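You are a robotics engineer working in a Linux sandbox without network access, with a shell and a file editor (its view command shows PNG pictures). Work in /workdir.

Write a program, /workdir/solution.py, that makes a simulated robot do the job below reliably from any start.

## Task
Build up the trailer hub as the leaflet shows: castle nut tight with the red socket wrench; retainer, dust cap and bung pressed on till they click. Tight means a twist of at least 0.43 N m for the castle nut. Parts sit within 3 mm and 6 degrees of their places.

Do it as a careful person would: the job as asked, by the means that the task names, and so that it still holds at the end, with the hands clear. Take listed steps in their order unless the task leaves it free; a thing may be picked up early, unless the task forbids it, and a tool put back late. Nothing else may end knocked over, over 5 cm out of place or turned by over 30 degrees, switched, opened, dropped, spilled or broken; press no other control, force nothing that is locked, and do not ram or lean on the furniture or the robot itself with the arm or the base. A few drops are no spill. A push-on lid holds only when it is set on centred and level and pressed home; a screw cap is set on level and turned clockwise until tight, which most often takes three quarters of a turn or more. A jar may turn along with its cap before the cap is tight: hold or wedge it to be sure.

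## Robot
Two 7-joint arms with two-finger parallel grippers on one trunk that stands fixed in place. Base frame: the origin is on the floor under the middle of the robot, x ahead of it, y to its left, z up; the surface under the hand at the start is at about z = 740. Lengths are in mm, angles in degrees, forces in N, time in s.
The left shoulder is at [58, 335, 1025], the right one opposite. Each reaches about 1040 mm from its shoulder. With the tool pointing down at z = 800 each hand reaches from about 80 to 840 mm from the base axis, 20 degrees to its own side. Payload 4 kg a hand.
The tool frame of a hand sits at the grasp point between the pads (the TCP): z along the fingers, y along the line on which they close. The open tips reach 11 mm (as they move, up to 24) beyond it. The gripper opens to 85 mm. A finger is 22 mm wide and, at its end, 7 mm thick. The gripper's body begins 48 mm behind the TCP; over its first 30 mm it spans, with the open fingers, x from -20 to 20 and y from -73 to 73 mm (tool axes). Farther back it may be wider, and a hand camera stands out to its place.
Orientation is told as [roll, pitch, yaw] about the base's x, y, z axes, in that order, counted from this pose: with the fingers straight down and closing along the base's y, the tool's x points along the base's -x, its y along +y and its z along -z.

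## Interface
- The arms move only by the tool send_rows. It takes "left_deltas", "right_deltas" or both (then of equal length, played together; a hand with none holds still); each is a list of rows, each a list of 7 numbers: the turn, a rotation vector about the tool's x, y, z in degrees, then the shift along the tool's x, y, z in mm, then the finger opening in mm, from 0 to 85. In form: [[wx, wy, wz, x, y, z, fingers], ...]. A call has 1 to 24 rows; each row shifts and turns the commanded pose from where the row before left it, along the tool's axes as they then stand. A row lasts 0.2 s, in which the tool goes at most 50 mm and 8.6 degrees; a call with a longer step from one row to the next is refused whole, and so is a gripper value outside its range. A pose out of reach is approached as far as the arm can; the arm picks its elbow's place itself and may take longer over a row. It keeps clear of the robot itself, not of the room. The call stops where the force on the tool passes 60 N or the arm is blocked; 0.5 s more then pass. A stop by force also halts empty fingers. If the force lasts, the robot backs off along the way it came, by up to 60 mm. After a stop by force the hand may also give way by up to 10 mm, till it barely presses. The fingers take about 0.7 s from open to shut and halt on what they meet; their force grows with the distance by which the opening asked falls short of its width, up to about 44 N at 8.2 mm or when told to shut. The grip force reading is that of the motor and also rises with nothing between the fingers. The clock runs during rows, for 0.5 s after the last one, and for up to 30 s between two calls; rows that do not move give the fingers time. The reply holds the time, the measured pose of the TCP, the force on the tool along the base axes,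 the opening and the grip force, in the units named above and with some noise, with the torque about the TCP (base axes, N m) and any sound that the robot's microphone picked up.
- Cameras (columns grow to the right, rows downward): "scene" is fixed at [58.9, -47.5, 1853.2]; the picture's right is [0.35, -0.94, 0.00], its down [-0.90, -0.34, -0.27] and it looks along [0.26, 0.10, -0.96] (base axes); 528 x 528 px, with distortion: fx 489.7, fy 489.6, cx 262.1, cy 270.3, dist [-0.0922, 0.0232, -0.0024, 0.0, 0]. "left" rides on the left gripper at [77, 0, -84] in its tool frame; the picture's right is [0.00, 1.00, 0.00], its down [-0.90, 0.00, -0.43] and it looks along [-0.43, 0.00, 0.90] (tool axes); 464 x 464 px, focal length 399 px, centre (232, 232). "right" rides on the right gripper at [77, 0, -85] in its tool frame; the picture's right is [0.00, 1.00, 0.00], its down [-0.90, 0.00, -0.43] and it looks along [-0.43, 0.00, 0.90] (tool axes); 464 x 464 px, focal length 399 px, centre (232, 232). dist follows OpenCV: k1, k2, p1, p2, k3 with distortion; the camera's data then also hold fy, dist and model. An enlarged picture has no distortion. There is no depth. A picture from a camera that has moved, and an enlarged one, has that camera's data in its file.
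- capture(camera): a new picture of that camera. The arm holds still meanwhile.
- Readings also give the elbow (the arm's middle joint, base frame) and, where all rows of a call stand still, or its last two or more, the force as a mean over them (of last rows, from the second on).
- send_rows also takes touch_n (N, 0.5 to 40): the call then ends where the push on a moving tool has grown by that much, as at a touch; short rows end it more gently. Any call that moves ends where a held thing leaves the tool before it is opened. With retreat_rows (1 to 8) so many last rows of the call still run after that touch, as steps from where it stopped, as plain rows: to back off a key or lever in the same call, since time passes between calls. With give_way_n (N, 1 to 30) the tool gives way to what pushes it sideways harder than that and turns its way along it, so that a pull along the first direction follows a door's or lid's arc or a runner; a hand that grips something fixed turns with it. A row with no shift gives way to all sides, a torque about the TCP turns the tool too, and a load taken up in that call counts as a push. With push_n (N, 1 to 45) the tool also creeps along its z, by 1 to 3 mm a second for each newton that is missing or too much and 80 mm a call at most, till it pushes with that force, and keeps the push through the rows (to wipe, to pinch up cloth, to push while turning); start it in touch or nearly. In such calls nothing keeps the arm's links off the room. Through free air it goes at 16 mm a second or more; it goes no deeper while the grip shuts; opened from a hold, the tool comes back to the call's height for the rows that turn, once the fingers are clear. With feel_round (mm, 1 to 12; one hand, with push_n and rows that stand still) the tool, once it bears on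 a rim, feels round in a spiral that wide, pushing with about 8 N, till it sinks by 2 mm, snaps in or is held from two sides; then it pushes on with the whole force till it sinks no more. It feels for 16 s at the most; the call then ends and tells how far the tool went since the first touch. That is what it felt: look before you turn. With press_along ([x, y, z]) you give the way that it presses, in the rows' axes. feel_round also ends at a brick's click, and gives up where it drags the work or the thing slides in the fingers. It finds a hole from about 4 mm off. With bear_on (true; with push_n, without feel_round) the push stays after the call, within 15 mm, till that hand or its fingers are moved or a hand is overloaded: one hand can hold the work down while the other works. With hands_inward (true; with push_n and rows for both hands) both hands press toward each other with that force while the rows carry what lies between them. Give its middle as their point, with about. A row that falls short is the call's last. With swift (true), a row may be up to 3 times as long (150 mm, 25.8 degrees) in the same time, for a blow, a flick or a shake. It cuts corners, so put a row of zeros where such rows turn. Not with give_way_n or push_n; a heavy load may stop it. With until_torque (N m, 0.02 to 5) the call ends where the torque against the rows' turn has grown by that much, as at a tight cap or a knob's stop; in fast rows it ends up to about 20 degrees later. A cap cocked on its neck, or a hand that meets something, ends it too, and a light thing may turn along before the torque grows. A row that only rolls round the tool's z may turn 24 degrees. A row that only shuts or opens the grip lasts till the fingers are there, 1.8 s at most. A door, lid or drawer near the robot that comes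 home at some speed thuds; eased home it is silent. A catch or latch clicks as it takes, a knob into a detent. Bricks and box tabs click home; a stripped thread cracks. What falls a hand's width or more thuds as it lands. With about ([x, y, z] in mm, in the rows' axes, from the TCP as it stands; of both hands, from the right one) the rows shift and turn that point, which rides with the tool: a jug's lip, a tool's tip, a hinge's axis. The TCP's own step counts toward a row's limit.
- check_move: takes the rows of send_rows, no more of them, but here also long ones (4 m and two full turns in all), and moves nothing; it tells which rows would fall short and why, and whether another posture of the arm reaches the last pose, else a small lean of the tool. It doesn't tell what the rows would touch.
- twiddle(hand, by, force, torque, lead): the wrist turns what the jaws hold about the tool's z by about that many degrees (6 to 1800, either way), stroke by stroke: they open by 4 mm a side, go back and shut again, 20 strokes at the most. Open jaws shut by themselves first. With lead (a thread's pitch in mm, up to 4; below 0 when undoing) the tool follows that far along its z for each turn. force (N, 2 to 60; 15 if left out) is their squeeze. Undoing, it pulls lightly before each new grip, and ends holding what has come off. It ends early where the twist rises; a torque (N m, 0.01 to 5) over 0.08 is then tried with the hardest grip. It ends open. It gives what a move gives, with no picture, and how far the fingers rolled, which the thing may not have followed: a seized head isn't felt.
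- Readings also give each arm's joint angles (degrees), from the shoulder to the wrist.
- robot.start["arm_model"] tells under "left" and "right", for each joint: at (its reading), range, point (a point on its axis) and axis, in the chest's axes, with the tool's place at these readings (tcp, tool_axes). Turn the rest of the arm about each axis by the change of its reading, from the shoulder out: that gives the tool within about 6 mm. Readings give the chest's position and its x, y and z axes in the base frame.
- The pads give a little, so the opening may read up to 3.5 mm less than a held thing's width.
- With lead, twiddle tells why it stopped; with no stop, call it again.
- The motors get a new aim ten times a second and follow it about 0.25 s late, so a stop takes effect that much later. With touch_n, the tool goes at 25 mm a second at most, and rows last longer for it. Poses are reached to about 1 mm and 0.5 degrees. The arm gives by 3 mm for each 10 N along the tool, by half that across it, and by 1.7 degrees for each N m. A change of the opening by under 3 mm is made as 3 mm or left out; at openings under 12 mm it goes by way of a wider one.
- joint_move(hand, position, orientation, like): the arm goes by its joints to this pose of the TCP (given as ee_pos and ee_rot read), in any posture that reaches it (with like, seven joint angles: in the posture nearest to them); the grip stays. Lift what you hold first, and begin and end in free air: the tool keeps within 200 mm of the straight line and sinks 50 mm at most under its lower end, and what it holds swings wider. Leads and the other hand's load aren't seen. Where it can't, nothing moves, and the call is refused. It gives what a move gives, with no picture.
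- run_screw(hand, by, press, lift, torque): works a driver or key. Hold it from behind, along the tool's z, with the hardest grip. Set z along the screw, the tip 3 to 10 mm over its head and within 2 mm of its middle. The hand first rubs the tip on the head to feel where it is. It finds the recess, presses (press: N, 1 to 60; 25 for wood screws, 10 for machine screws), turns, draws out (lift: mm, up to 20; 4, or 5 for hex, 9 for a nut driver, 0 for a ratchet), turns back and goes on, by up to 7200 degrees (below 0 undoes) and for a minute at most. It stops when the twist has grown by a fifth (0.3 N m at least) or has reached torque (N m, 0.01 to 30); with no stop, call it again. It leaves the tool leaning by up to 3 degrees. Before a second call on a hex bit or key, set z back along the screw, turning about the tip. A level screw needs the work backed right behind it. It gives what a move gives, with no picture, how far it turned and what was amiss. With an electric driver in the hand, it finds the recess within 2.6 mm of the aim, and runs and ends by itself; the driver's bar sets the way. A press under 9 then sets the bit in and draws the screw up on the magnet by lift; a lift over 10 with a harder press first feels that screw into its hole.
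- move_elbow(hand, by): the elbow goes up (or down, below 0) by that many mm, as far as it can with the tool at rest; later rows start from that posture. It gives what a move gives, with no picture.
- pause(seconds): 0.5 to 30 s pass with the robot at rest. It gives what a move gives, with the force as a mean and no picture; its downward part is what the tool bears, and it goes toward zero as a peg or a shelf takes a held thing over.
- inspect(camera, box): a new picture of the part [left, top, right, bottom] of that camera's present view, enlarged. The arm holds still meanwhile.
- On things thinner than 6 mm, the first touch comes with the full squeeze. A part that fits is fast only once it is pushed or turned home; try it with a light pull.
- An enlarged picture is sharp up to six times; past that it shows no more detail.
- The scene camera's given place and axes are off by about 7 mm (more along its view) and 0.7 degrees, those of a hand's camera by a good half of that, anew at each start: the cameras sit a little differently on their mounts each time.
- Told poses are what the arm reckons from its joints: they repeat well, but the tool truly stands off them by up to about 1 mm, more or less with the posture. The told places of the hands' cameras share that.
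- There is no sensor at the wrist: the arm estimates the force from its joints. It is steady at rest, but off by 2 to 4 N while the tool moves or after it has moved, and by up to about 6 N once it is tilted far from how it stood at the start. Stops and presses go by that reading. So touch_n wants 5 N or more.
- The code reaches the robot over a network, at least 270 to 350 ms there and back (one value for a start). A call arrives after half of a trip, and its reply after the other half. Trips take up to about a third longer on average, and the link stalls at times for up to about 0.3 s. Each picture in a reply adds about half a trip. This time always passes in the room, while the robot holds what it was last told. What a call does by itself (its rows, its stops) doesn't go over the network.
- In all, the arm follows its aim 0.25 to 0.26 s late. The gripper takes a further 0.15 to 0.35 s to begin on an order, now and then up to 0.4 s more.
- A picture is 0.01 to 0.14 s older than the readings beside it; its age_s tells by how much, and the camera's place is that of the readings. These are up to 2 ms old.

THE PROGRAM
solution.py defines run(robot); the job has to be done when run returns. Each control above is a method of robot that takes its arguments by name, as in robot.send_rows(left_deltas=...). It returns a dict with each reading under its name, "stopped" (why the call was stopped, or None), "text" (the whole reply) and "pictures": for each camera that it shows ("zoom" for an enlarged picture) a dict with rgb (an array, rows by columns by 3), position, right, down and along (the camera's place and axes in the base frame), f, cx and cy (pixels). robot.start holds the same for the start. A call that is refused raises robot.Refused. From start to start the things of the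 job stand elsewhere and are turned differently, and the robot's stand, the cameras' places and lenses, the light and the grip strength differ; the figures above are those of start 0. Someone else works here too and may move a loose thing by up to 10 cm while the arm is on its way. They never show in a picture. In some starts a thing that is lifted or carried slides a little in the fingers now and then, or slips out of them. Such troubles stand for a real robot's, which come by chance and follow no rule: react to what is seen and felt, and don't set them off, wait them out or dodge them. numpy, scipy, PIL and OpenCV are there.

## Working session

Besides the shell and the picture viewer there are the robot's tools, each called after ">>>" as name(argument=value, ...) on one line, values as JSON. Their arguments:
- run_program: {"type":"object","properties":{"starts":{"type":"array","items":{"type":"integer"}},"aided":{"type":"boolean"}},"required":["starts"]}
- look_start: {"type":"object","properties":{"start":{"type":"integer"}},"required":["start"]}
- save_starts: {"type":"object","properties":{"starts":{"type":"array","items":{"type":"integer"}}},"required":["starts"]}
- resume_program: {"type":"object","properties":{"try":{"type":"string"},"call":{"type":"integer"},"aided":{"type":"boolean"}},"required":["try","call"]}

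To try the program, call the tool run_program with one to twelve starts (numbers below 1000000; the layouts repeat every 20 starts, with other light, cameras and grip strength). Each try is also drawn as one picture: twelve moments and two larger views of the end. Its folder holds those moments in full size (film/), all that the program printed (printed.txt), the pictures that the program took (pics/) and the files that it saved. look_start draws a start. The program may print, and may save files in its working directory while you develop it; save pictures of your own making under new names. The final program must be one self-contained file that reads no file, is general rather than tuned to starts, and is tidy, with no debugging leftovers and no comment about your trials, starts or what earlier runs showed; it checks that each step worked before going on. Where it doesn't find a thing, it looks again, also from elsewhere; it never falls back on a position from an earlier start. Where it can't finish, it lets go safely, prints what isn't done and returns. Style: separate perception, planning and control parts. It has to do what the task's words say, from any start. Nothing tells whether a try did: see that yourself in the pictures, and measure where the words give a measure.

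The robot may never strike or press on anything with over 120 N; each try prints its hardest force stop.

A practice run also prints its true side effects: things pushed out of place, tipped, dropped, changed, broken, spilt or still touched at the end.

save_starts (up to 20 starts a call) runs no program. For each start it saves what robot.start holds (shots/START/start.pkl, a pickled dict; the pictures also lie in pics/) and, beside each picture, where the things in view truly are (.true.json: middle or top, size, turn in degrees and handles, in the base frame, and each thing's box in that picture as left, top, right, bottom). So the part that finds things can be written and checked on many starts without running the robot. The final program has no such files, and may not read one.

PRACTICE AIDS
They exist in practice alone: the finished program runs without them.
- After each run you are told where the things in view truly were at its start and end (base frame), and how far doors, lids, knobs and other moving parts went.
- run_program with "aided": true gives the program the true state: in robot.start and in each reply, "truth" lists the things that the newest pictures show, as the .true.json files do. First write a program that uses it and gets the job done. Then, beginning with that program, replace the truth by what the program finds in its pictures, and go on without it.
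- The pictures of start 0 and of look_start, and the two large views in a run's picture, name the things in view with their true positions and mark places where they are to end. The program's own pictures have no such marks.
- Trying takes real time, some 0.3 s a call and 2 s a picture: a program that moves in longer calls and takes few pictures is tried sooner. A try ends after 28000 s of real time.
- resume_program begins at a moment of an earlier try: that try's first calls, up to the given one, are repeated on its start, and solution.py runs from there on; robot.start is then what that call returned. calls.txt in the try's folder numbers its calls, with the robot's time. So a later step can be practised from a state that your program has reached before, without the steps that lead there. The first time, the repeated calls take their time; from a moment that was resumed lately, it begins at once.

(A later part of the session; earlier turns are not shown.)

```bash
cd /workdir; cat src/d_plan.py
```

```text
# ======================================================================================
# Planning
# ======================================================================================

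HAND_DOWN = np.diag([-1.0, 1.0, -1.0])
TRAVEL_Z = 960.0
SEARCH_Z = 1000.0
WRIST_TO_TCP = 309.5
UPPER_ARM = 420.8
FOREARM = 400.0
ROLL_RANGE = (18.0, 332.0)
PALM_DEPTH = 46.0
PAD_HALF = 11.0
LEAST_ROOM = 8.0
MOST_ROOM = 20.0
CARRY_GAP = 20.0
EASY_LEAN = 18.0
MOST_LEAN = 54.0
TIPPING_GAP = 16.0
NEAR_EDGE_X = 300.0
PEEK_DISTANCE = 225.0
WAY_POINTS = 41


@dataclass(frozen=True)
class Pose:
    """A hand's pose: the yaw counts on through full turns, the lean is a turn about the hand's axes."""
    pos: np.ndarray
    yaw: float
    lean: np.ndarray = field(default_factory=lambda: np.zeros(3))

    @property
    def rot(self):
        return turn(UP * self.yaw) @ HAND_DOWN @ turn(self.lean)

    def shifted(self, shift):
        return replace(self, pos=self.pos + shift)

    def at(self, z):
        return replace(self, pos=at_height(self.pos, z))

    def leaned(self, angle):
        return replace(self, lean=vec(0, angle, 0))

    def towards(self, other, share):
        return Pose(self.pos + share * (other.pos - self.pos), self.yaw + share * (other.yaw - self.yaw),
                    self.lean + share * (other.lean - self.lean))


@dataclass(frozen=True)
class Reach:
    """Where one arm works at ease. A roll is the wrist's turn, from one end of its range."""
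    sign: int

    @property
    def shoulder(self):
        return vec(58, 335 * self.sign, 1025)

    def azimuth(self, place):
        return bearing_of(place[:2] - self.shoulder[:2])

    def pose(self, pos, roll):
        return Pose(np.asarray(pos, float), self.azimuth(pos) + self.sign * roll)

    def roll(self, pose):
        return self.sign * (pose.yaw - self.azimuth(pose.pos))

    def yaws(self, place, yaw, period):
        """The yaws within the wrist's range that equal `yaw` up to the period."""
        choices = yaw % period + period * np.arange(-720 // period, 720 // period)
        rolls = self.sign * (choices - self.azimuth(place))
        return choices[(rolls >= ROLL_RANGE[0]) & (rolls <= ROLL_RANGE[1])]

    def nearest_yaw(self, place, yaw, period, roll=180.0):
        wanted = self.pose(place, roll).yaw
        return float(min(self.yaws(place, yaw, period), key=lambda choice: abs(choice - wanted)))

    def allows(self, pose):
        """The arm is neither stretched nor folded, the elbow stays ahead of the shoulder, the wrist isn't cramped."""
        wrist = pose.pos - WRIST_TO_TCP * pose.rot[:, 2] - self.shoulder
        distance = np.linalg.norm(wrist)
        if not 266 <= distance <= 722 or np.linalg.norm(wrist - UPPER_ARM * UP) < 350:
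            return False
        slope = (np.arcsin(wrist[2] / distance)
                 - np.arccos((distance ** 2 + FOREARM ** 2 - UPPER_ARM ** 2) / (2 * distance * FOREARM)))
        return angle_between(np.cos(slope) * heading(bearing_of(wrist)) + np.sin(slope) * UP, pose.rot[:, 2]) < 112

    def strain(self, place):
        """A toll for working at a place: it grows with the stretch, and with reaching across the trunk."""
        distance, across = apart(place, self.shoulder), -self.sign * self.azimuth(place)
        return 0.02 * abs(distance - 480) + max(distance - 600, 0) * (0.1 + 0.015 * max(across - 55, 0))

    def eased(self, pose, most=28.0):
        """The pose with the least change of lean that the arm allows, or None."""
        for change in sorted(span(most, 1.0), key=abs):
            if self.allows(pose.leaned(pose.lean[1] + change)):
                return pose.leaned(pose.lean[1] + change)
        return None

    def swing(self, start, end):
        """The way from start to end along an arc about the shoulder."""
        way = []
        for share in np.linspace(0, 1, WAY_POINTS):
            azimuth, radius = (1 - share) * self.polar(start.pos) + share * self.polar(end.pos)
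            pose = start.towards(end, share)
            way.append(replace(pose, pos=at_height(self.shoulder + radius * heading(azimuth), pose.pos[2])))
        return way

    def way_between(self, start, end):
        """The swing from start to end; where the arm allows no lean on the way, it leans at the ends only."""
        plumb = [self.eased(pose.leaned(0)) or pose for pose in (start, end)]
        ways = (self.swing(start, end), [*self.swing(*plumb), end])
        return min(ways, key=lambda way: sum(not self.allows(pose) for pose in way[1:WAY_POINTS - 1]))

    def polar(self, place):
        return vec(self.azimuth(place), apart(place, self.shoulder))

    @property
    def wound_up(self):
        """The roll from which the wrist can turn farthest clockwise."""
        return ROLL_RANGE[self.sign > 0]

    @property
    def rest(self):
        return self.pose(vec(430, 560 * self.sign, 1050), 180)

    def lookouts(self, round_number):
        """Poses from which the hand's camera covers this arm's half of the table; each round has others."""
        shift = (0, 70, -60)[round_number % 3]
        places = ((450, 390, 1060, 0), (600, 390, 1100, 25.5), (600, 130, 1100, 25.5), (450, 130, 1060, 0))
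        return [Pose(vec(x + abs(shift) / 2, self.sign * (y + shift), z), self.sign * 180.0).leaned(lean)
                for x, y, z, lean in places]

    def watching(self, pose):
        """The pose, drawn back so that the camera has what lies under it in the middle of its view."""
        return self.eased(pose.shifted(25 * pose.rot[:, 0])) or self.eased(pose)

    def peeking(self, place, side):
        """A pose from which the camera looks slantwise at a place, from the given bearing, or None."""
        pos = at_height(place + PEEK_DISTANCE * heading(side), TRAVEL_Z)
        return next((self.eased(Pose(pos, yaw), 10.0) for yaw in self.yaws(pos, side + 180, 360)), None)


def in_steps(way, step, turn_step):
    """The same way, cut into steps no longer than those given; each leg may have a step of its own."""
    shifts, turns = np.array([(np.linalg.norm(b.pos - a.pos), np.hypot(b.yaw - a.yaw, np.linalg.norm(b.lean - a.lean)))
                              for a, b in zip(way, way[1:])]).T
    efforts = np.maximum(shifts / step, turns / turn_step) + 1e-9
    marks = np.cumsum([0, *efforts])
    places = np.interp(np.linspace(0, marks[-1], int(np.ceil(marks[-1])) + 1), marks, np.arange(len(way)))
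    legs = np.minimum(places.astype(int), len(way) - 2)
    return [way[leg].towards(way[leg + 1], place - leg) for leg, place in zip(legs, places)]


def finger_reach(opening):
    """How far the finger tips stand out beyond the TCP; they move on an arc as they close."""
    return 11 + (np.sqrt(57.15 ** 2 - (opening / 2 - 4.9) ** 2) - 43) * 13 / 13.9


def cylinders_of(thing):
    """Upright cylinders that enclose a standing thing, as rows of x, y, top z and radius."""
    own = thing.kind.cylinders
    return np.column_stack([thing.pos + own[:, [0, 1, 3]] @ thing.rot.T, own[:, 2]])


def in_the_way(thing, cylinders):
    """The cylinders that are neither beneath a thing nor inside it, and what stands out of it when it lies."""
    inside = np.linalg.norm(cylinders[:, :2] - thing.pos[:2], axis=1) + cylinders[:, 3] < thing.kind.width / 2
    prongs = cylinders_of(thing)[::-1][:len(thing.kind.bulk) if thing.on_its_side else 0]
    return np.vstack([cylinders[(cylinders[:, 2] > thing.lowest + 3) & ~inside], prongs])


def leaflet_cylinders(foot):
    """The leaflet as a sheet that leans back from its foot line."""
    start, end = (at_height(corner, TABLE_Z) for corner in sorted(foot, key=lambda corner: corner[1]))
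    slope = UP + 0.45 * unit(np.cross(end - start, UP))
    points = np.linspace(start, end, 30)[:, None] + np.linspace(5, 265, 14)[:, None] * slope
    return np.column_stack([points.reshape(-1, 3), np.full(30 * 14, 8.0)])


def discs_of(cylinders):
    """Level slices through cylinders, from their tops down towards the table."""
    heights = (cylinders[:, 2:3] - TABLE_Z) * (0, 0, 1, 0)
    return np.vstack([cylinders - share * heights for share in (0, 0.25, 0.5, 0.75)])


def clearance(pose, width, discs, blind=False):
    """The least gap between level discs and a hand that is about to close on this width.

    Unless the hand works blind, its camera's sight of the fingers counts as a part of it.
    """
    inner, half = width / 2, (width + LEAST_ROOM) / 2
    tips = finger_reach(width)
    boxes = [(-11, 11, inner, half + 9, tips + 2), (-12, 12, inner, half + 14, tips - 8),      # fingers
             (-17, 17, 0, half + 30, -18), (-21, 21, 0, max(65, half + 35), -45),              # palm
             (-56, 100, 0, 25, -80), (-42, 42, 0, 42, -92), (30, 82, 0, 52, -126)]             # wrist
    back, front, near, far, bottom = np.array(boxes if blind else [*boxes, (12, 25, 0, 8, -5)]).T[:, :, None]
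    x, y, z = ((discs[:, :3] - pose.pos) @ pose.rot).T
    beside = np.hypot(x - np.clip(x, back, front), np.abs(y) - np.clip(np.abs(y), near, far))
    beyond = z - bottom - discs[:, 3] * np.hypot(*pose.rot[:2, 2])
    return float(np.maximum(beside - discs[:, 3], beyond).min(initial=np.inf))


def grasp_opening(width, gap):
    """How wide the fingers may be open on their way to a thing, given the gap beside them."""
    return width + float(np.clip(2 * gap, LEAST_ROOM, MOST_ROOM))


def room_round(thing, cylinders):
    """The least gap between a carried thing and the table or the cylinders."""
    own = cylinders_of(thing)
    beside = np.linalg.norm(own[:, None, :2] - cylinders[:, :2], axis=2) - own[:, 3:] - cylinders[:, 3]
    beside -= thing.kind.height * np.hypot(*thing.axis[:2])
    return float(min(thing.lowest - TABLE_Z, np.maximum(beside, thing.lowest - cylinders[:, 2]).min()))


def detour(reach, start, end, radius, cylinders):
    """Of the gentle curves from start to end, one that is short and leads a load over few things."""
    way = reach.swing(start, end)
    angles = np.linspace(0, np.pi, WAY_POINTS)
    bulges = grid(span(200, 25), span(75, 25)) @ np.sin([angles, 2 * angles])
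    curves = [pose.pos for pose in way] + bulges[..., None] * heading(bearing_of(end.pos - start.pos) + 90)
    flat = curves[..., :2]
    gaps = (np.linalg.norm(flat[..., None, :] - cylinders[:, :2], axis=-1) - cylinders[:, 3]).min(-1) - radius
    outside = (flat[..., 0] < NEAR_EDGE_X) | (np.abs(np.linalg.norm(flat - reach.shoulder[:2], axis=-1) - 500) > 190)
    tolls = 1 + 6 * np.clip(1.5 - gaps / CARRY_GAP, 0, 1) + 10 * outside
    costs = (np.linalg.norm(np.diff(flat, axis=1), axis=-1) * (tolls[:, 1:] + tolls[:, :-1])).sum(1)
    return [replace(pose, pos=pos) for pose, pos in zip(way, curves[costs.argmin()])]


def carrying_way(reach, hold, start, end, cylinders):
    """A way that leads the held thing close over whatever is beneath it, so that it can't fall far."""
    def eased(pose):
        return reach.eased(pose) or pose

    def lowest_free(pose):
        for z in np.arange(TABLE_Z + CARRY_GAP, TRAVEL_Z + 20, 5.0):
            raised = eased(pose.at(z))
            if (room_round(hold.carried_by(raised), cylinders) >= CARRY_GAP
                    and clearance(raised, hold.kind.width, discs) >= CARRY_GAP / 3):
                break
        return z

    way, discs = detour(reach, start, end, hold.kind.extent, cylinders), discs_of(cylinders)
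    run = np.cumsum([0] + [apart(a.pos, b.pos) + 0.2 * abs(a.yaw - b.yaw) for a, b in zip(way, way[1:])])
    floors = np.array([lowest_free(pose) for pose in way])
    heights = (floors - 4 * np.maximum(np.abs(run - run[:, None]) - 12, 0)).max(axis=1)
    return [eased(pose.at(z)) for pose, z in zip(way, heights)] + [eased(end)]


def grasp_yaws(reach, thing):
    """The hand's yaws in which the pads close well on a thing."""
    kind = thing.kind
    if thing.on_its_side:
        return reach.yaws(thing.pos, bearing_of(thing.axis), 180)
    if kind.period:
        return reach.yaws(thing.pos, thing.yaw - kind.skew, kind.period)
    return reach.yaws(thing.pos, reach.pose(thing.pos, 180).yaw, 10)


def squared_up(reach, thing, yaw):
    """A thing and the hand's yaw for it, near the one given.

    Of the turns in which the thing looks alike, it is given the one that goes with that yaw.
    """
    kind = thing.kind
    if kind.period or thing.on_its_side:
        yaw = min(grasp_yaws(reach, thing), key=lambda choice: abs(choice - yaw))
    if thing.on_its_side:
        return thing, yaw
    angle = yaw + kind.skew - thing.yaw
    angle -= wrap(angle, kind.period) if kind.period else 0
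    return thing.moved(rotation=wrap(angle) * thing.axis * np.sign(thing.axis[2])), yaw


def grasp_pose(thing, yaw, lean):
    """The pose in which the finger tips close on the thing at the height that suits it."""
    kind = thing.kind
    pose = Pose(thing.pos, yaw).leaned(lean)
    cosine, sine, _ = heading(abs(lean))
    if thing.upright:
        # A low rim is taken near the lower corner of leaning pads.
        sideways, lengthways = 5.0 if kind.tips < 0 and abs(lean) > 3 else PAD_HALF, 0.0
        contact = at_height(thing.pos + thing.axis * (kind.tips + 6), thing.pos[2] + kind.tips + sideways * sine)
    else:
        # The pads overlap the waist as far as their lowest corner, which stays off the table, lets them.
        room = thing.waist[2] - thing.lowest - 0.4
        sideways = min(PAD_HALF, 0.45 * room / max(sine, 0.01))
        contact, lengthways = thing.waist, min(8, (room - sideways * sine) / cosine)
    tips = contact + pose.rot @ vec(np.sign(lean) * (PAD_HALF - sideways), 0, lengthways)
    return replace(pose, pos=tips - finger_reach(kind.width) * pose.rot[:, 2])


def grasp_choices(reach, thing, cylinders, leans):
    """The grasps that an arm can make, as (gap, merit, pose): roomy, upright, centred and at ease is best.

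    For each yaw, the hand takes the first of the leans that the arm allows.
    """
    choices, discs = [], discs_of(cylinders)
    for yaw in grasp_yaws(reach, thing):
        centred = next(filter(reach.allows, (grasp_pose(thing, yaw, lean) for lean in leans)), None)
        raised = centred and reach.eased(centred.at(TRAVEL_Z))
        if raised is None:
            continue
        for aside in (0, -3, 3, -6, 6):
            pose = centred.shifted(aside * heading(yaw))
            gap = clearance(pose, thing.kind.width, discs)
            merit = (min(gap, 30) + 4 * min(gap - 8, 0) - 1.2 * abs(pose.lean[1]) - 2 * abs(aside)
                     - 0.02 * abs(reach.roll(pose) - 180) - 0.05 * abs(raised.lean[1]) - reach.strain(thing.pos))
            choices.append((gap, merit, pose))
    return choices


def under_flange(thing, hub):
    """Whether the fitted hub keeps a thing from being lifted straight up."""
    points = thing.pos + thing.kind.edges[:, :3] @ thing.rot.T
    covered = np.linalg.norm(points[:, :2] - hub.pos[:2], axis=1) < HUB.radius + 4
    return thing.lowest < hub.pos[2] and bool(np.any(covered & (points[:, 2] < FLANGE_UNDERSIDE)))


def fetching_pose(thing, yaw, lean):
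    """The pose in which the lowest corners of far leaning pads reach just past the middle of a thing, low down."""
    kind, pose = thing.kind, Pose(thing.middle, yaw).leaned(lean)
    waist = kind.tips + 6 if thing.upright else thing.waist[2] - thing.lowest
    height = max(waist - 14, min(kind.tips, 0.5) if thing.upright else 0.5)
    corner = at_height(thing.middle if thing.upright else thing.waist, thing.lowest + height)
    tips = corner + unit(at_height(pose.rot[:, 2], 0)) + np.sign(lean) * PAD_HALF * pose.rot[:, 0]
    return replace(pose, pos=tips - finger_reach(thing.breadth(pose.rot[:, 1])) * pose.rot[:, 2])


def fetching_choices(reach, thing, hub, cylinders):
    """The ways to reach a thing under the hub's flange, as (merit, opening, way); `cylinders` leave out the hub.

    The hand leans far. It comes down beside the flange, goes in level, and then down along its fingers.
    """
    hub_discs = np.column_stack([hub.pos + HUB_DISCS[:, :3] @ hub.rot.T, HUB_DISCS[:, 3]])
    discs = np.vstack([discs_of(in_the_way(thing, cylinders)), hub_discs])
    choices = []
    for yaw, lean in grid(reach.yaws(thing.pos, 0, 10), (-35, 35, 45, MOST_LEAN)):
        grasp = fetching_pose(thing, yaw, lean)
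        back = -grasp.rot[:, 2]
        out, width = unit(at_height(back, 0)), thing.breadth(grasp.rot[:, 1])
        if angle_between(out, unit(at_height(thing.middle - hub.pos, 0))) > 80 or width > 1.25 * thing.kind.width:
            continue
        inside = grasp.shifted(back * 12 / back[2])
        outside = inside.shifted(out * next(distance for distance in range(10, 300, 5)
                                            if not under_flange(thing.moved(distance * out), hub)))
        way = [outside, inside, grasp]
        if all(map(reach.allows, way)) and reach.eased(outside.at(TRAVEL_Z)):
            gap = min(clearance(pose, width, discs, blind=True) for pose in way)
            merit = min(gap, 12) + 4 * min(gap - 6, 0) - 0.1 * abs(lean) - 0.1 * apart(inside.pos, outside.pos)
            if gap > -4:
                choices.append((merit, grasp_opening(width, gap), way))
    return choices


def as_gripped(thing, pose):
    """A thing in the frame of the hand that has closed on it: the pads have centred and squared it."""
    hold = thing.seen_from(pose)
    pads = hold.pos + hold.axis * (thing.kind.tips + 6 if thing.upright else thing.kind.waist)
    squaring = np.degrees(np.arcsin(hold.axis[1])) * unit(np.cross(vec(0, 1, 0), hold.axis))
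    return hold.moved((0, -pads[1], 0), squaring, pads)


def tipping_way(thing, start, angle):
    """The way on which the hand lifts a thing and tips it about the line between the pads."""
    pivot = thing.waist + UP * (TABLE_Z - thing.lowest + thing.kind.radius + 8)
    poses = (start.leaned(start.lean[1] + angle * share) for share in np.linspace(0, 1, 9))
    return [replace(pose, pos=pivot - pose.rot @ thing.seen_from(start).waist) for pose in poses]


def tipping_choices(reach, thing, cylinders):
    """The ways to tip a fallen thing on towards upright where it lies, as (gap, merit, grasp, angle).

    The hand leans across the arm's direction, and farthest to the side where its camera goes up.
    """
    size = min(thing.tilt, 95) if thing.on_its_side else thing.kind.upset
    choices, discs = [], discs_of(cylinders)
    for yaw in grasp_yaws(reach, thing):
        askew = abs(wrap(reach.roll(Pose(thing.pos, yaw)) - 90, 180))
        along_it = thing.on_its_side and np.cross(heading(yaw + 90), thing.axis)[2] < 0
        if askew > 45 or (size < MOST_LEAN + 5 and not along_it):
            continue
        first = min(size, MOST_LEAN) if along_it else MOST_LEAN - size
        angle = -size if along_it else size
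        start = grasp_pose(thing, yaw, first)
        way = [start, *tipping_way(thing, start, angle), grasp_pose(thing, yaw, first + angle)]
        if all(reach.allows(pose) for pose in way):
            gap = min(clearance(pose, thing.kind.width, discs) for pose in way)
            choices.append((gap, min(gap, 40) - 0.3 * askew - 5 * along_it, start, angle))
    return choices


def tipping_spot(reach, hold, near, cylinders, places):
    """A pose, not far off, that lays a held, fallen thing where there is most room to tip it."""
    spots = []
    for place in places:
        if 380 < apart(place, reach.shoulder) < 580 and abs(reach.azimuth(place)) < 65:
            room = (np.linalg.norm(cylinders[:, :2] - place[:2], axis=1) - cylinders[:, 3]).min() - hold.kind.extent
            for roll in (90, 270):
                pose = reach.pose(place, roll).leaned(near.lean[1])
                carried = hold.carried_by(pose)
                laid = carried.laid_on(place)
                gaps = [gap for gap, *_ in tipping_choices(reach, laid, cylinders)] if room > 25 else []
                merit = (min(max(gaps, default=0), 36) + 0.3 * min(room, 70) - 0.02 * apart(place, near.pos)
                         - 0.01 * abs(roll - reach.roll(near)))
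                spots.append((merit, pose.shifted(laid.pos - carried.pos)))
    return max(spots, key=lambda entry: entry[0], default=(0, near))[1]


def pressing_pose(reach, kind, top):
    """The pose in which the lowest line of the finger tips runs through the middle of a part's top."""
    pose = reach.pose(top, 180).leaned(kind.press_lean)
    tips = vec(-PAD_HALF * np.sign(kind.press_lean), 0, finger_reach(kind.press_opening))
    return pose.shifted(-pose.rot @ tips)


def carrying_pose(hold, foot, yaw):
    """The pose in which a held thing stands upright with its foot at the given place."""
    pose = Pose(foot, yaw).leaned(np.degrees(np.arctan2(hold.axis[0], -hold.axis[2])))
    return replace(pose, pos=foot - pose.rot @ hold.pos)


def skew_of(hold):
    """A held thing's yaw less the hand's."""
    return hold.carried_by(carrying_pose(hold, np.zeros(3), 0.0)).yaw
```

```bash
cd /workdir; cat src/e_control.py; sed -n 1,330p src/f_job.py
```

```text
# ======================================================================================
# Control
# ======================================================================================

class Trouble(Exception):
    """A step can't be done."""


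class Slipped(Trouble):
    """The held thing has left the fingers."""


class WontFit(Trouble):
    """The held thing doesn't go onto the spindle."""


class Arm:
    """One arm with its gripper and camera. `pose` is where it is, `aim` where it was last sent."""

    def __init__(self, robot, side):
        self.robot, self.side = robot, side
        self.reach = Reach(1 if side == "left" else -1)
        self.correction = np.zeros(6)
        self.asked_opening = 85.0
        self.clicked = False
        self.carrying = False
        self.failures = []      # the poses in which it failed to grasp
        self.read(robot.start)
        self.aim = self.pose
        self.mount = View(robot.start["pictures"][side]).seen_from(self.pose)

    # ---- readings and pictures

    def read(self, reply):
        def reading(name):
            return np.asarray(reply[f"{self.side}_{name}"], float)

        self.joints, self.force = reading("joint angles"), reading("contact_force")
        self.twist, self.opening = float(reading("moment")[2]), float(reading("opening"))
        self.listen(reply)
        pos, turned = reading("ee_pos"), Rotation.from_euler("xyz", reading("ee_rot"), degrees=True)
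        rough_yaw = self.reach.pose(pos, 175 - self.joints[6]).yaw
        yaw = rough_yaw + wrap(2 * np.degrees(np.arctan2(*turned.as_quat()[2:])) - rough_yaw)
        self.pose = Pose(pos, yaw, turn_of(Pose(pos, yaw).rot.T @ turned.as_matrix() @ HAND_DOWN))

    def listen(self, reply):
        self.clicked |= any(line.startswith("heard") and ("snap" in line or "click" in line)
                            for line in reply.get("text", "").splitlines())

    def view_in(self, reply, name):
        self.listen(reply)
        return View(reply["pictures"][name], self.correction)

    def look(self):
        return self.view_in(self.robot.capture(camera=self.side), self.side)

    def look_at(self, point, radius):
        """An enlarged picture of what lies within the radius of a point."""
        local = (point - self.pose.pos) @ self.pose.rot
        size = self.mount.rgb.shape[0]
        half = min((radius + 7) * self.mount.pixels_per_mm(local), size / 2)
        middle = np.clip(self.mount.project(local), half, size - half)
        box = [int(round(value)) for value in (*(middle - half), *(middle + half))]
        return self.view_in(self.robot.inspect(camera=self.side, box=box), "zoom")

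    # ---- plain moves

    def take_reply(self, reply):
        """Note a reply. Tells whether the call was stopped."""
        self.read(reply)
        stopped = reply.get("stopped")
        if stopped:
            self.aim = self.pose
            dbg('   stop', self.pose.pos, self.force, stopped[:90]) if 'as much as was asked' not in stopped else None
        if stopped and self.carrying and "left the tool" in stopped:
            raise Slipped("a thing has left the fingers")
        return bool(stopped)

    def send(self, rows, **options):
        rows = [[float(value) for value in (*row, self.asked_opening)] for row in rows]
        return self.take_reply(self.robot.send_rows(**{f"{self.side}_deltas": rows}, **options))

    def follow(self, way, step=45.0, turn_step=8.0, **options):
        """Go through the poses in rows no longer than the steps. Tells whether it was stopped."""
        poses = in_steps([self.aim, *way], step, turn_step)
        rows = [(*turn_of(a.rot.T @ b.rot), *((b.pos - a.pos) @ a.rot)) for a, b in zip(poses, poses[1:])]
        for first in range(0, len(rows), 24):
            if self.send(rows[first:first + 24], **options):
                return True
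            self.aim = poses[min(first + 24, len(rows))]
        return False

    def move(self, target, **options):
        return self.follow([target], **options)

    def feel_to(self, target, touch=8.0, step=4.0):
        """Move gently till the hand touches something. Tells whether it did."""
        return self.move(target, step=step, touch_n=touch)

    def settle(self, target, within=0.35):
        """Trim away what is left between the hand and a target close by, unless the hand bears on something."""
        for _ in range(6):
            self.aim = self.pose
            square = np.linalg.norm(turn_of(self.pose.rot.T @ target.rot)) < 0.6
            error = target.pos - self.pose.pos
            if (square and np.linalg.norm(error * (1, 1, 0.6)) < within) or (error[2] < 0 and self.force[2] > 10):
                break
            gain = 0.65 if np.linalg.norm(error) < 2 else 1.0
            self.move(replace(self.pose if square else target, pos=self.pose.pos + gain * error))
        self.aim = replace(self.pose, pos=target.pos)

    def set_fingers(self, opening):
        self.asked_opening = opening
        self.send([np.zeros(6)])

    def rise(self, z=TRAVEL_Z, step=30.0):
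        """Go straight up to at least this height, leaning only as far as the reach asks for."""
        for _ in range(3):
            if self.pose.pos[2] > z - 4:
                return
            target = self.aim.at(z)
            self.move(self.reach.eased(target) or target, step=step)
            self.aim = self.pose

    def travel(self, target):
        """Go over everything on the table to a pose at least as high as TRAVEL_Z. Tells whether it got there."""
        self.rise(min(target.pos[2], TRAVEL_Z + 30))
        for attempt in range(3):
            if attempt:
                dbg('   posture', self.pose.pos, target.pos, self.joints)
                self.straighten()
            self.aim = self.pose
            self.follow(self.reach.way_between(self.pose, target))
            arrived = np.linalg.norm(self.pose.pos - target.pos) < 10 and abs(self.pose.yaw - target.yaw) < 5
            if arrived and abs(self.joints[2]) < 75:
                break
        return arrived

    def straighten(self):
        """Bring the elbow back over the line from shoulder to hand."""
        azimuth = self.reach.azimuth(self.pose.pos)
        roll = float(np.clip(self.reach.roll(self.pose), *ROLL_RANGE))
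        pose = self.reach.pose(at_height(self.reach.shoulder + 470 * heading(azimuth), 1080), roll)
        try:
            self.take_reply(self.robot.joint_move(
                hand=self.side, position=pose.pos.tolist(), orientation=[0.0, 0.0, float(wrap(pose.yaw))],
                like=[-self.reach.sign * azimuth, 25.0, 0.0, 70.0, 0.0, 85.0, 180 - roll]))
        except self.robot.Refused:
            pass
        self.aim = self.pose

    def park(self):
        if np.linalg.norm(self.pose.pos - self.reach.rest.pos) > 15:
            self.travel(self.reach.rest)

    # ---- moves in contact

    def feel_for_hole(self, width, push=10.0):
        """Feel round on a rim till the held thing sinks in."""
        self.send([np.zeros(6)] * 4, push_n=push, feel_round=width, press_along=(-UP @ self.pose.rot).tolist())
        self.aim = self.pose

    def press(self, force, until_click=False):
        """Push straight down from a touch, giving way sideways, till nothing yields any more at this force.

        Gives the height of the hand under the load, and comes back off it.
        """
        start, idle = self.aim, self.force
        for _ in range(30):
            before, load = self.pose.pos[2], self.force - idle
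            sideways = np.clip(0.35 * load[:2], -2, 2)
            deeper = np.clip((force - load[2]) / 1.4, 0.5, 5)
            stopped = self.move(self.aim.shifted((*sideways, -deeper)))
            dbg('     press', self.pose.pos, self.force, self.opening, self.clicked) if VERBOSE else None
            at_rest = self.force[2] - idle[2] > force - 2 and before - self.pose.pos[2] < 0.3
            if stopped or at_rest or (until_click and self.clicked) or start.pos[2] - self.pose.pos[2] > 35:
                break
        lowest = self.pose.pos[2]
        dbg('   pressed', self.pose.pos, self.force, self.opening, self.clicked)
        self.move(start.shifted(5 * UP), step=10.0)
        self.aim = self.pose
        return lowest

    def turn_about(self, axis, angle, pitch=0.0, **options):
        """Turn the hand about the upright line through a place, following a thread of this pitch."""
        start = self.aim
        way = [replace(start, pos=axis + turn(UP * part) @ (start.pos - axis) + UP * pitch * part / 360,
                       yaw=start.yaw + part) for part in np.linspace(0, angle, WAY_POINTS)]
        return self.follow(way, **options)

    def clockwise_room(self):
        """How far the wrist can still turn clockwise."""
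        return self.aim.yaw - min(self.reach.pose(self.aim.pos, roll).yaw for roll in ROLL_RANGE)

    def steady_twist(self):
        self.send([np.zeros(6)] * 4)
        return self.twist

    def twiddle(self, angle):
        """Turn a nut lightly clockwise in the fingers, stroke by stroke. Tells whether it met resistance."""
        reply = self.robot.twiddle(hand=self.side, by=float(angle), force=15.0, torque=0.08, lead=THREAD_PITCH)
        self.read(reply)
        self.aim, self.asked_opening = self.pose, min(85.0, self.opening)
        dbg('   twiddle', self.pose.pos, self.pose.lean, self.joints[6], {k: v for k, v in reply.items() if not k.startswith(('left', 'right', 'chest', 'text', 'pictures', 'truth'))})
        return bool(reply.get("stopped"))


# ======================================================================================
# The job
# ======================================================================================

TIGHT_TWIST = 0.9
SEAT_SLACK = 2.0
NEAR_SPINDLE = 40.0


class Scene:
    """What is known about the table."""

    def __init__(self):
        self.top = None
        self.spindle = None
        self.leaflet = np.zeros((0, 4))
        self.stand = np.zeros((0, 4))
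        self.loose = {}         # by kind, the things as they were last seen standing
        self.fallen = {}        # by kind, where a thing that fell is to be looked for
        self.fitted = []
        self.misses = []        # the sightings at which a grasp has failed

    def wanted(self):
        """The kinds that should be standing about."""
        return [kind for kind in LOOSE
                if kind not in self.fallen and all(part.kind is not kind for part in self.fitted)]

    def doubts(self, thing):
        """Whether a sighting lies where grasps have failed before, more often than its match makes up for."""
        misses = sum(miss.kind is thing.kind and apart(miss.pos, thing.pos) < 12 for miss in self.misses)
        return misses >= (5 if thing.match > SURE_MATCH else 2)

    def in_core(self, place):
        """Whether a place is so near the spindle that only a thing threaded onto it can be there."""
        return apart(place, self.spindle.pos) < 32

    def note(self, sightings):
        """Take the best sighting of each kind; one place holds one thing only. Gives the kinds taken."""
        accepted = []
        for thing in sorted(sightings, key=lambda sighting: -sighting.match):
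            taken = any(other.kind is thing.kind or self.covers(other, thing.pos) for other in accepted)
            on_spindle = self.spindle is not None and apart(thing.pos, self.spindle.pos) < 70
            known = self.loose.get(thing.kind)
            least = 0.5 if known and apart(known.pos, thing.pos) > 15 else 0.3
            if thing.match >= least and not (taken or on_spindle or self.doubts(thing)):
                accepted.append(thing)
                self.loose[thing.kind] = thing
        if WASHER in self.loose:
            self.stand = np.array([(*self.loose[WASHER].pos[:2], TABLE_Z + z, radius) for radius, z in WASHER_STAND])
        return [thing.kind for thing in accepted]

    @staticmethod
    def covers(thing, place):
        return any(apart(cylinder, place) < cylinder[3] + 5 for cylinder in cylinders_of(thing))

    def others(self, kind):
        return [self.spindle, *self.fitted, *(thing for thing in self.loose.values() if thing.kind is not kind)]

    def obstacles(self, kind, but=None):
        """Cylinders round everything but the thing of this kind, and the one named."""
        things = [thing for thing in self.others(kind) if thing is not but]
        return np.vstack([*map(cylinders_of, things), self.stand, self.leaflet])

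    def lookalikes(self, kind):
        """Cylinders round everything else, each with the height of its foot and whether it has the kind's colours."""
        def shares(materials):
            return not set(materials.split()).isdisjoint(kind.materials.split())

        def marked(cylinders, materials, foot=TABLE_Z):
            pins = (cylinders[:, 3] < 25) & (cylinders[:, 2] > TABLE_Z + 11)
            alike = shares(materials) | (pins & shares("steel dark"))
            return np.column_stack([cylinders, np.full(len(cylinders), foot), alike])

        return np.vstack([*(marked(cylinders_of(thing), thing.kind.materials, thing.pos[2])
                            for thing in self.others(kind)),
                          marked(self.stand[:0] if kind is WASHER else self.stand, "wood gold"),
                          marked(self.leaflet, kind.materials)])

    def hiding_places(self, view, kind):
        """Places on the spindle's plate that a slantwise view shows, for a thing that has the plate's colours."""
        offset = view.pos - self.spindle.pos
        if kind.materials != SPINDLE.materials or angle_between(unit(offset), UP) < 35:
            return []
        places = (self.spindle.pos + 52 * heading(bearing_of(offset) + angle) + 16 * UP for angle in (0, -40, 40))
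        return [place for place in places if view.shows(view.project(place), margin=30)]

    def floors(self, view, place, kind):
        """The levels on which a thing may lie that a view shows at a place."""
        levels = [TABLE_Z]
        cylinders = np.vstack([*map(cylinders_of, self.others(kind)), self.stand])
        for *middle, z, radius in sorted(cylinders, key=lambda cylinder: cylinder[2]):
            beneath = apart(view.level_with(place, z + kind.height / 2), middle) < radius + 5
            if beneath and z > levels[-1] + 4 and (radius > 32 or not self.in_core(middle)):
                levels.append(z)
        return levels

    @property
    def hub(self):
        """The hub, once it is on the spindle."""
        return next((part for part in self.fitted if part.kind is HUB), None)

    @property
    def stack_top(self):
        return max(thing.top[2] for thing in (self.spindle, *self.fitted))


class Job:
    def __init__(self, robot):
        self.arms = [Arm(robot, "left"), Arm(robot, "right")]
        self.scene = Scene()
        self.axes = {}
        self.homes = {}
        self.hold = None
        self.surveys = 0
        self.nut_yaw = None
        self.nut_is_tight = False

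    def use(self, arm):
        """One arm works at a time; the other waits at its side."""
        for other in self.arms:
            if other is not arm:
                other.park()
        self.arm = arm

    @property
    def axis(self):
        """The spindle's axis, as the working arm measures it."""
        return self.axes[self.arm.side]

    # ---- getting to know the table

    def lookouts(self):
        """Poses, each with its arm, from which the hands' cameras cover the whole table."""
        self.surveys += 1
        return [(arm, pose) for arm in sorted(self.arms, key=lambda arm: arm is not self.arm)
                for pose in arm.reach.lookouts(self.surveys - 1)]

    def look_from(self, arm, pose):
        self.use(arm)
        arm.asked_opening = 85.0
        arm.travel(pose)
        return arm.look()

    def survey(self):
        """Look over the whole table, and note what stands on it."""
        scene = self.scene
        views = [self.look_from(arm, pose) for arm, pose in self.lookouts()]
        if scene.spindle is None:
            plates = [thing for view in views for thing in spot(view, [SPINDLE]) if thing.match > GOOD_MATCH]
            scene.spindle = max(plates, key=lambda thing: thing.match, default=None)
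            scene.top = table_top(views)
        if scene.spindle is not None and not len(scene.leaflet):
            foot = leaflet_foot(views, scene.spindle.pos[0])
            if foot is not None:
                scene.leaflet = leaflet_cylinders(foot)
        scene.note([thing for view in views for thing in spot(view, scene.wanted())])
        dbg('survey', [(k.name[:6], round(t.match, 2)) for k, t in scene.loose.items()])

    def measure_spindle(self, arm):
        """Calibrate an arm's camera on the spindle, and measure the spindle's axis with it."""
        self.use(arm)
        spindle = self.scene.spindle
        for rolls in ((60, 300, 180), (90, 270, 170)):
            plates, tips = [], []
            for roll in rolls:
                pose = arm.reach.pose(at_height(spindle.pos, TRAVEL_Z), roll)
                arm.travel(pose.shifted(15 * pose.rot[:, 0]))
                plates.append(arm.look())
                tips.append(arm.look_at(spindle.top, 16))
            correction, found = calibrate(plates, tips, spindle)
            tip = locate_tip(tips[-1], found, 1.8)
            if found.match > GOOD_MATCH:
                arm.correction, self.scene.spindle = correction, found
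                self.axes[arm.side] = (found.pos + tip.pos) / 2 if tip.match > GOOD_MATCH else found.pos
                dbg('axis', arm.side, self.axes[arm.side], found.yaw)
                return
        raise Trouble("the spindle can't be measured")

    def prepare(self):
        for arm in self.arms:
            arm.park()
        while self.scene.spindle is None and self.surveys < 3:
            self.survey()
        if self.scene.spindle is None:
            raise Trouble("the spindle isn't to be seen")
        for arm in self.arms[::-1]:
            self.measure_spindle(arm)

    # ---- finding a thing

    def preference(self, arm, pose):
        """Merit for keeping to the working arm, less a toll for each like grasp that has failed."""
        merit = 3.0 * (arm is self.arm)
        for other in self.arms:
            for failed in other.failures:
                if apart(pose.pos, failed.pos) < 30:
                    merit -= 15 * (abs(wrap(pose.yaw - failed.yaw, 180)) < 25)
                    merit -= 25 * (other is arm and abs(pose.yaw - failed.yaw) < 45
                                   and abs(pose.lean[1] - failed.lean[1]) < 10)
        return merit

    def choose_grasp(self, thing):
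        """Give the work to the arm that suits a thing best. Gives its grasp, which leans far only for room."""
        obstacles = in_the_way(thing, self.scene.obstacles(thing.kind))
        choices = []
        for leans in (sorted(span(EASY_LEAN, 1.0), key=abs), [-15.0], [15.0], [-25.0], [25.0], [-35.0], [35.0]):
            choices += [(merit + self.preference(arm, pose), gap, arm, pose) for arm in self.arms
                        for gap, merit, pose in grasp_choices(arm.reach, thing, obstacles, leans)]
            choices.sort(key=lambda choice: -choice[0])
            if choices and choices[0][1] > 4:
                break
        if not choices:
            raise Trouble(f"the {thing.kind.name} is out of reach")
        *_, arm, pose = choices[0]
        dbg('  grasp', arm.side, thing.pos, 'roll', round(arm.reach.roll(pose)), 'lean', pose.lean[1], 'aside', round(apart(pose.pos, grasp_pose(thing, pose.yaw, pose.lean[1]).pos)), 'gap', round(choices[0][1]))
        self.use(arm)
        return pose

    def choose_tipping(self, thing):
        """Give the work to an arm that can tip a fallen thing where it lies. Gives its grasp and angle, or None."""
        if thing.tilt < 30 or thing.lowest > TABLE_Z + 4:
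            return None
        obstacles = self.scene.obstacles(thing.kind)
        choices = [(merit + 12 * (arm is self.arm) + self.preference(arm, grasp), arm, grasp, angle)
                   for arm in self.arms for gap, merit, grasp, angle in tipping_choices(arm.reach, thing, obstacles)
                   if gap > TIPPING_GAP and self.preference(arm, grasp) > -50]
        if not choices:
            return None
        _, arm, grasp, angle = max(choices, key=lambda choice: choice[0])
        dbg('  tip', arm.side, round(thing.tilt), 'roll', round(arm.reach.roll(grasp)), grasp.lean[1], angle)
        self.use(arm)
        return grasp, angle

    def choose_fetching(self, thing):
        """Give the work to an arm that reaches a thing under the hub's flange. Gives its opening and way, or None."""
        hub = self.scene.hub
        if hub is None or not under_flange(thing, hub):
            return None
        obstacles = self.scene.obstacles(thing.kind, but=hub)
        choices = [(merit + self.preference(arm, way[-1]), arm, opening, way) for arm in self.arms
                   for merit, opening, way in fetching_choices(arm.reach, thing, hub, obstacles)]
        if not choices:
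            return None
        _, arm, opening, way = max(choices, key=lambda choice: choice[0])
        dbg('  fetch', arm.side, 'r', round(apart(thing.middle, hub.pos)), 'az', round(bearing_of(thing.middle - hub.pos)), 'from', round(bearing_of(-way[-1].rot[:, 2])), 'roll', round(arm.reach.roll(way[-1])), 'lean', way[-1].lean[1], 'merit', round(_), 'open', round(opening))
        self.use(arm)
        return opening, way

    def find_standing(self, kind):
        """Find a thing that stands as it was laid out, and end with a hand over it. Gives it, or None."""
        scene, last_survey = self.scene, self.surveys + 2
        for _ in range(8):
            while kind not in scene.loose and self.surveys < last_survey:
                self.survey()
            if kind not in scene.loose:
                break
            thing = scene.loose[kind]
            pose = self.choose_grasp(thing).at(TRAVEL_Z)
            view = self.look_from(self.arm, self.arm.reach.watching(pose))
            if kind not in scene.note(spot(view, scene.wanted())):
                dbg('  not there', kind.name)
                del scene.loose[kind]
            elif apart(scene.loose[kind].pos, thing.pos) < 20:
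                return scene.loose[kind]
        return None

    def poses_round(self, place):
        """Poses, each with its arm, from which a hand's camera sees a place from three sides."""
        arm = min(self.arms, key=lambda arm: abs(apart(place, arm.reach.shoulder) - 480) - 150 * (arm is self.arm))
        poses = (arm.reach.watching(arm.reach.pose(at_height(place, SEARCH_Z), roll)) for roll in (180, 70, 290))
        return [(arm, pose) for pose in poses if pose is not None]

    def peeks(self):
        """Poses, each with its arm, from which a hand's camera sees under the flange of the fitted hub."""
        stations = [(arm, arm.reach.peeking(self.axis, arm.reach.sign * side))
                    for arm in sorted(self.arms, key=lambda arm: arm is not self.arm) for side in (110, 55, 180)]
        return [(arm, pose) for arm, pose in stations if pose is not None and self.scene.hub is not None]

    def hunt(self, kind, stations):
        """Look for a fallen thing from one station after the other. Gives its best sighting, or None."""
        scene, sightings = self.scene, []
        for arm, pose in stations:
            wide = self.look_from(arm, pose)
            for place in spot_strays(wide, kind, scene.top, scene.lookalikes(kind)) + scene.hiding_places(wide, kind):
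                view = arm.look_at(place, 1.3 * kind.extent + 18)
                thing = locate_fallen(view, kind, place, scene.floors(view, place, kind))
                dbg('  fallen?', place, round(thing.match, 2), round(thing.tilt), round(thing.lowest), err(thing))
                if thing.match > FAIR_MATCH and not (scene.doubts(thing) or scene.in_core(thing.middle)):
                    if thing.match > SURE_MATCH:
                        return thing
                    sightings.append(thing)
        return max(sightings, key=lambda thing: thing.match, default=None)

    def find_fallen(self, kind):
        """Find a thing that fell, wherever and however it lies. Gives it, or None."""
        scene = self.scene
        if apart(scene.fallen[kind], self.axis) < NEAR_SPINDLE:
            thing = self.see_on_spindle(kind)
            if thing.match > GOOD_MATCH and not scene.doubts(thing):
                return thing
        for least in (GOOD_MATCH, FAIR_MATCH, FAIR_MATCH, FAIR_MATCH):
            near = self.hunt(kind, self.poses_round(scene.fallen[kind]) + self.peeks())
            if near is not None and near.match > least:
                scene.fallen[kind] = near.middle
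                return near
            sightings = [thing for thing in (near, self.hunt(kind, self.lookouts())) if thing is not None]
            if sightings:
                scene.fallen[kind] = max(sightings, key=lambda thing: thing.match).middle
            else:
                scene.misses.clear()
        return None

    def find(self, kind):
        scene = self.scene
        if kind not in scene.fallen:
            last_seen = scene.loose.get(kind)
            thing = self.find_standing(kind)
            if thing is not None:
                return thing
            if last_seen is not None:
                self.homes.setdefault(kind, last_seen)
            scene.misses.clear()
            scene.loose.pop(kind, None)
            scene.fallen[kind] = (last_seen or scene.spindle).pos
        thing = self.find_fallen(kind)
        if thing is None:
            raise Trouble(f"the {kind.name} isn't to be seen")
        return thing
```

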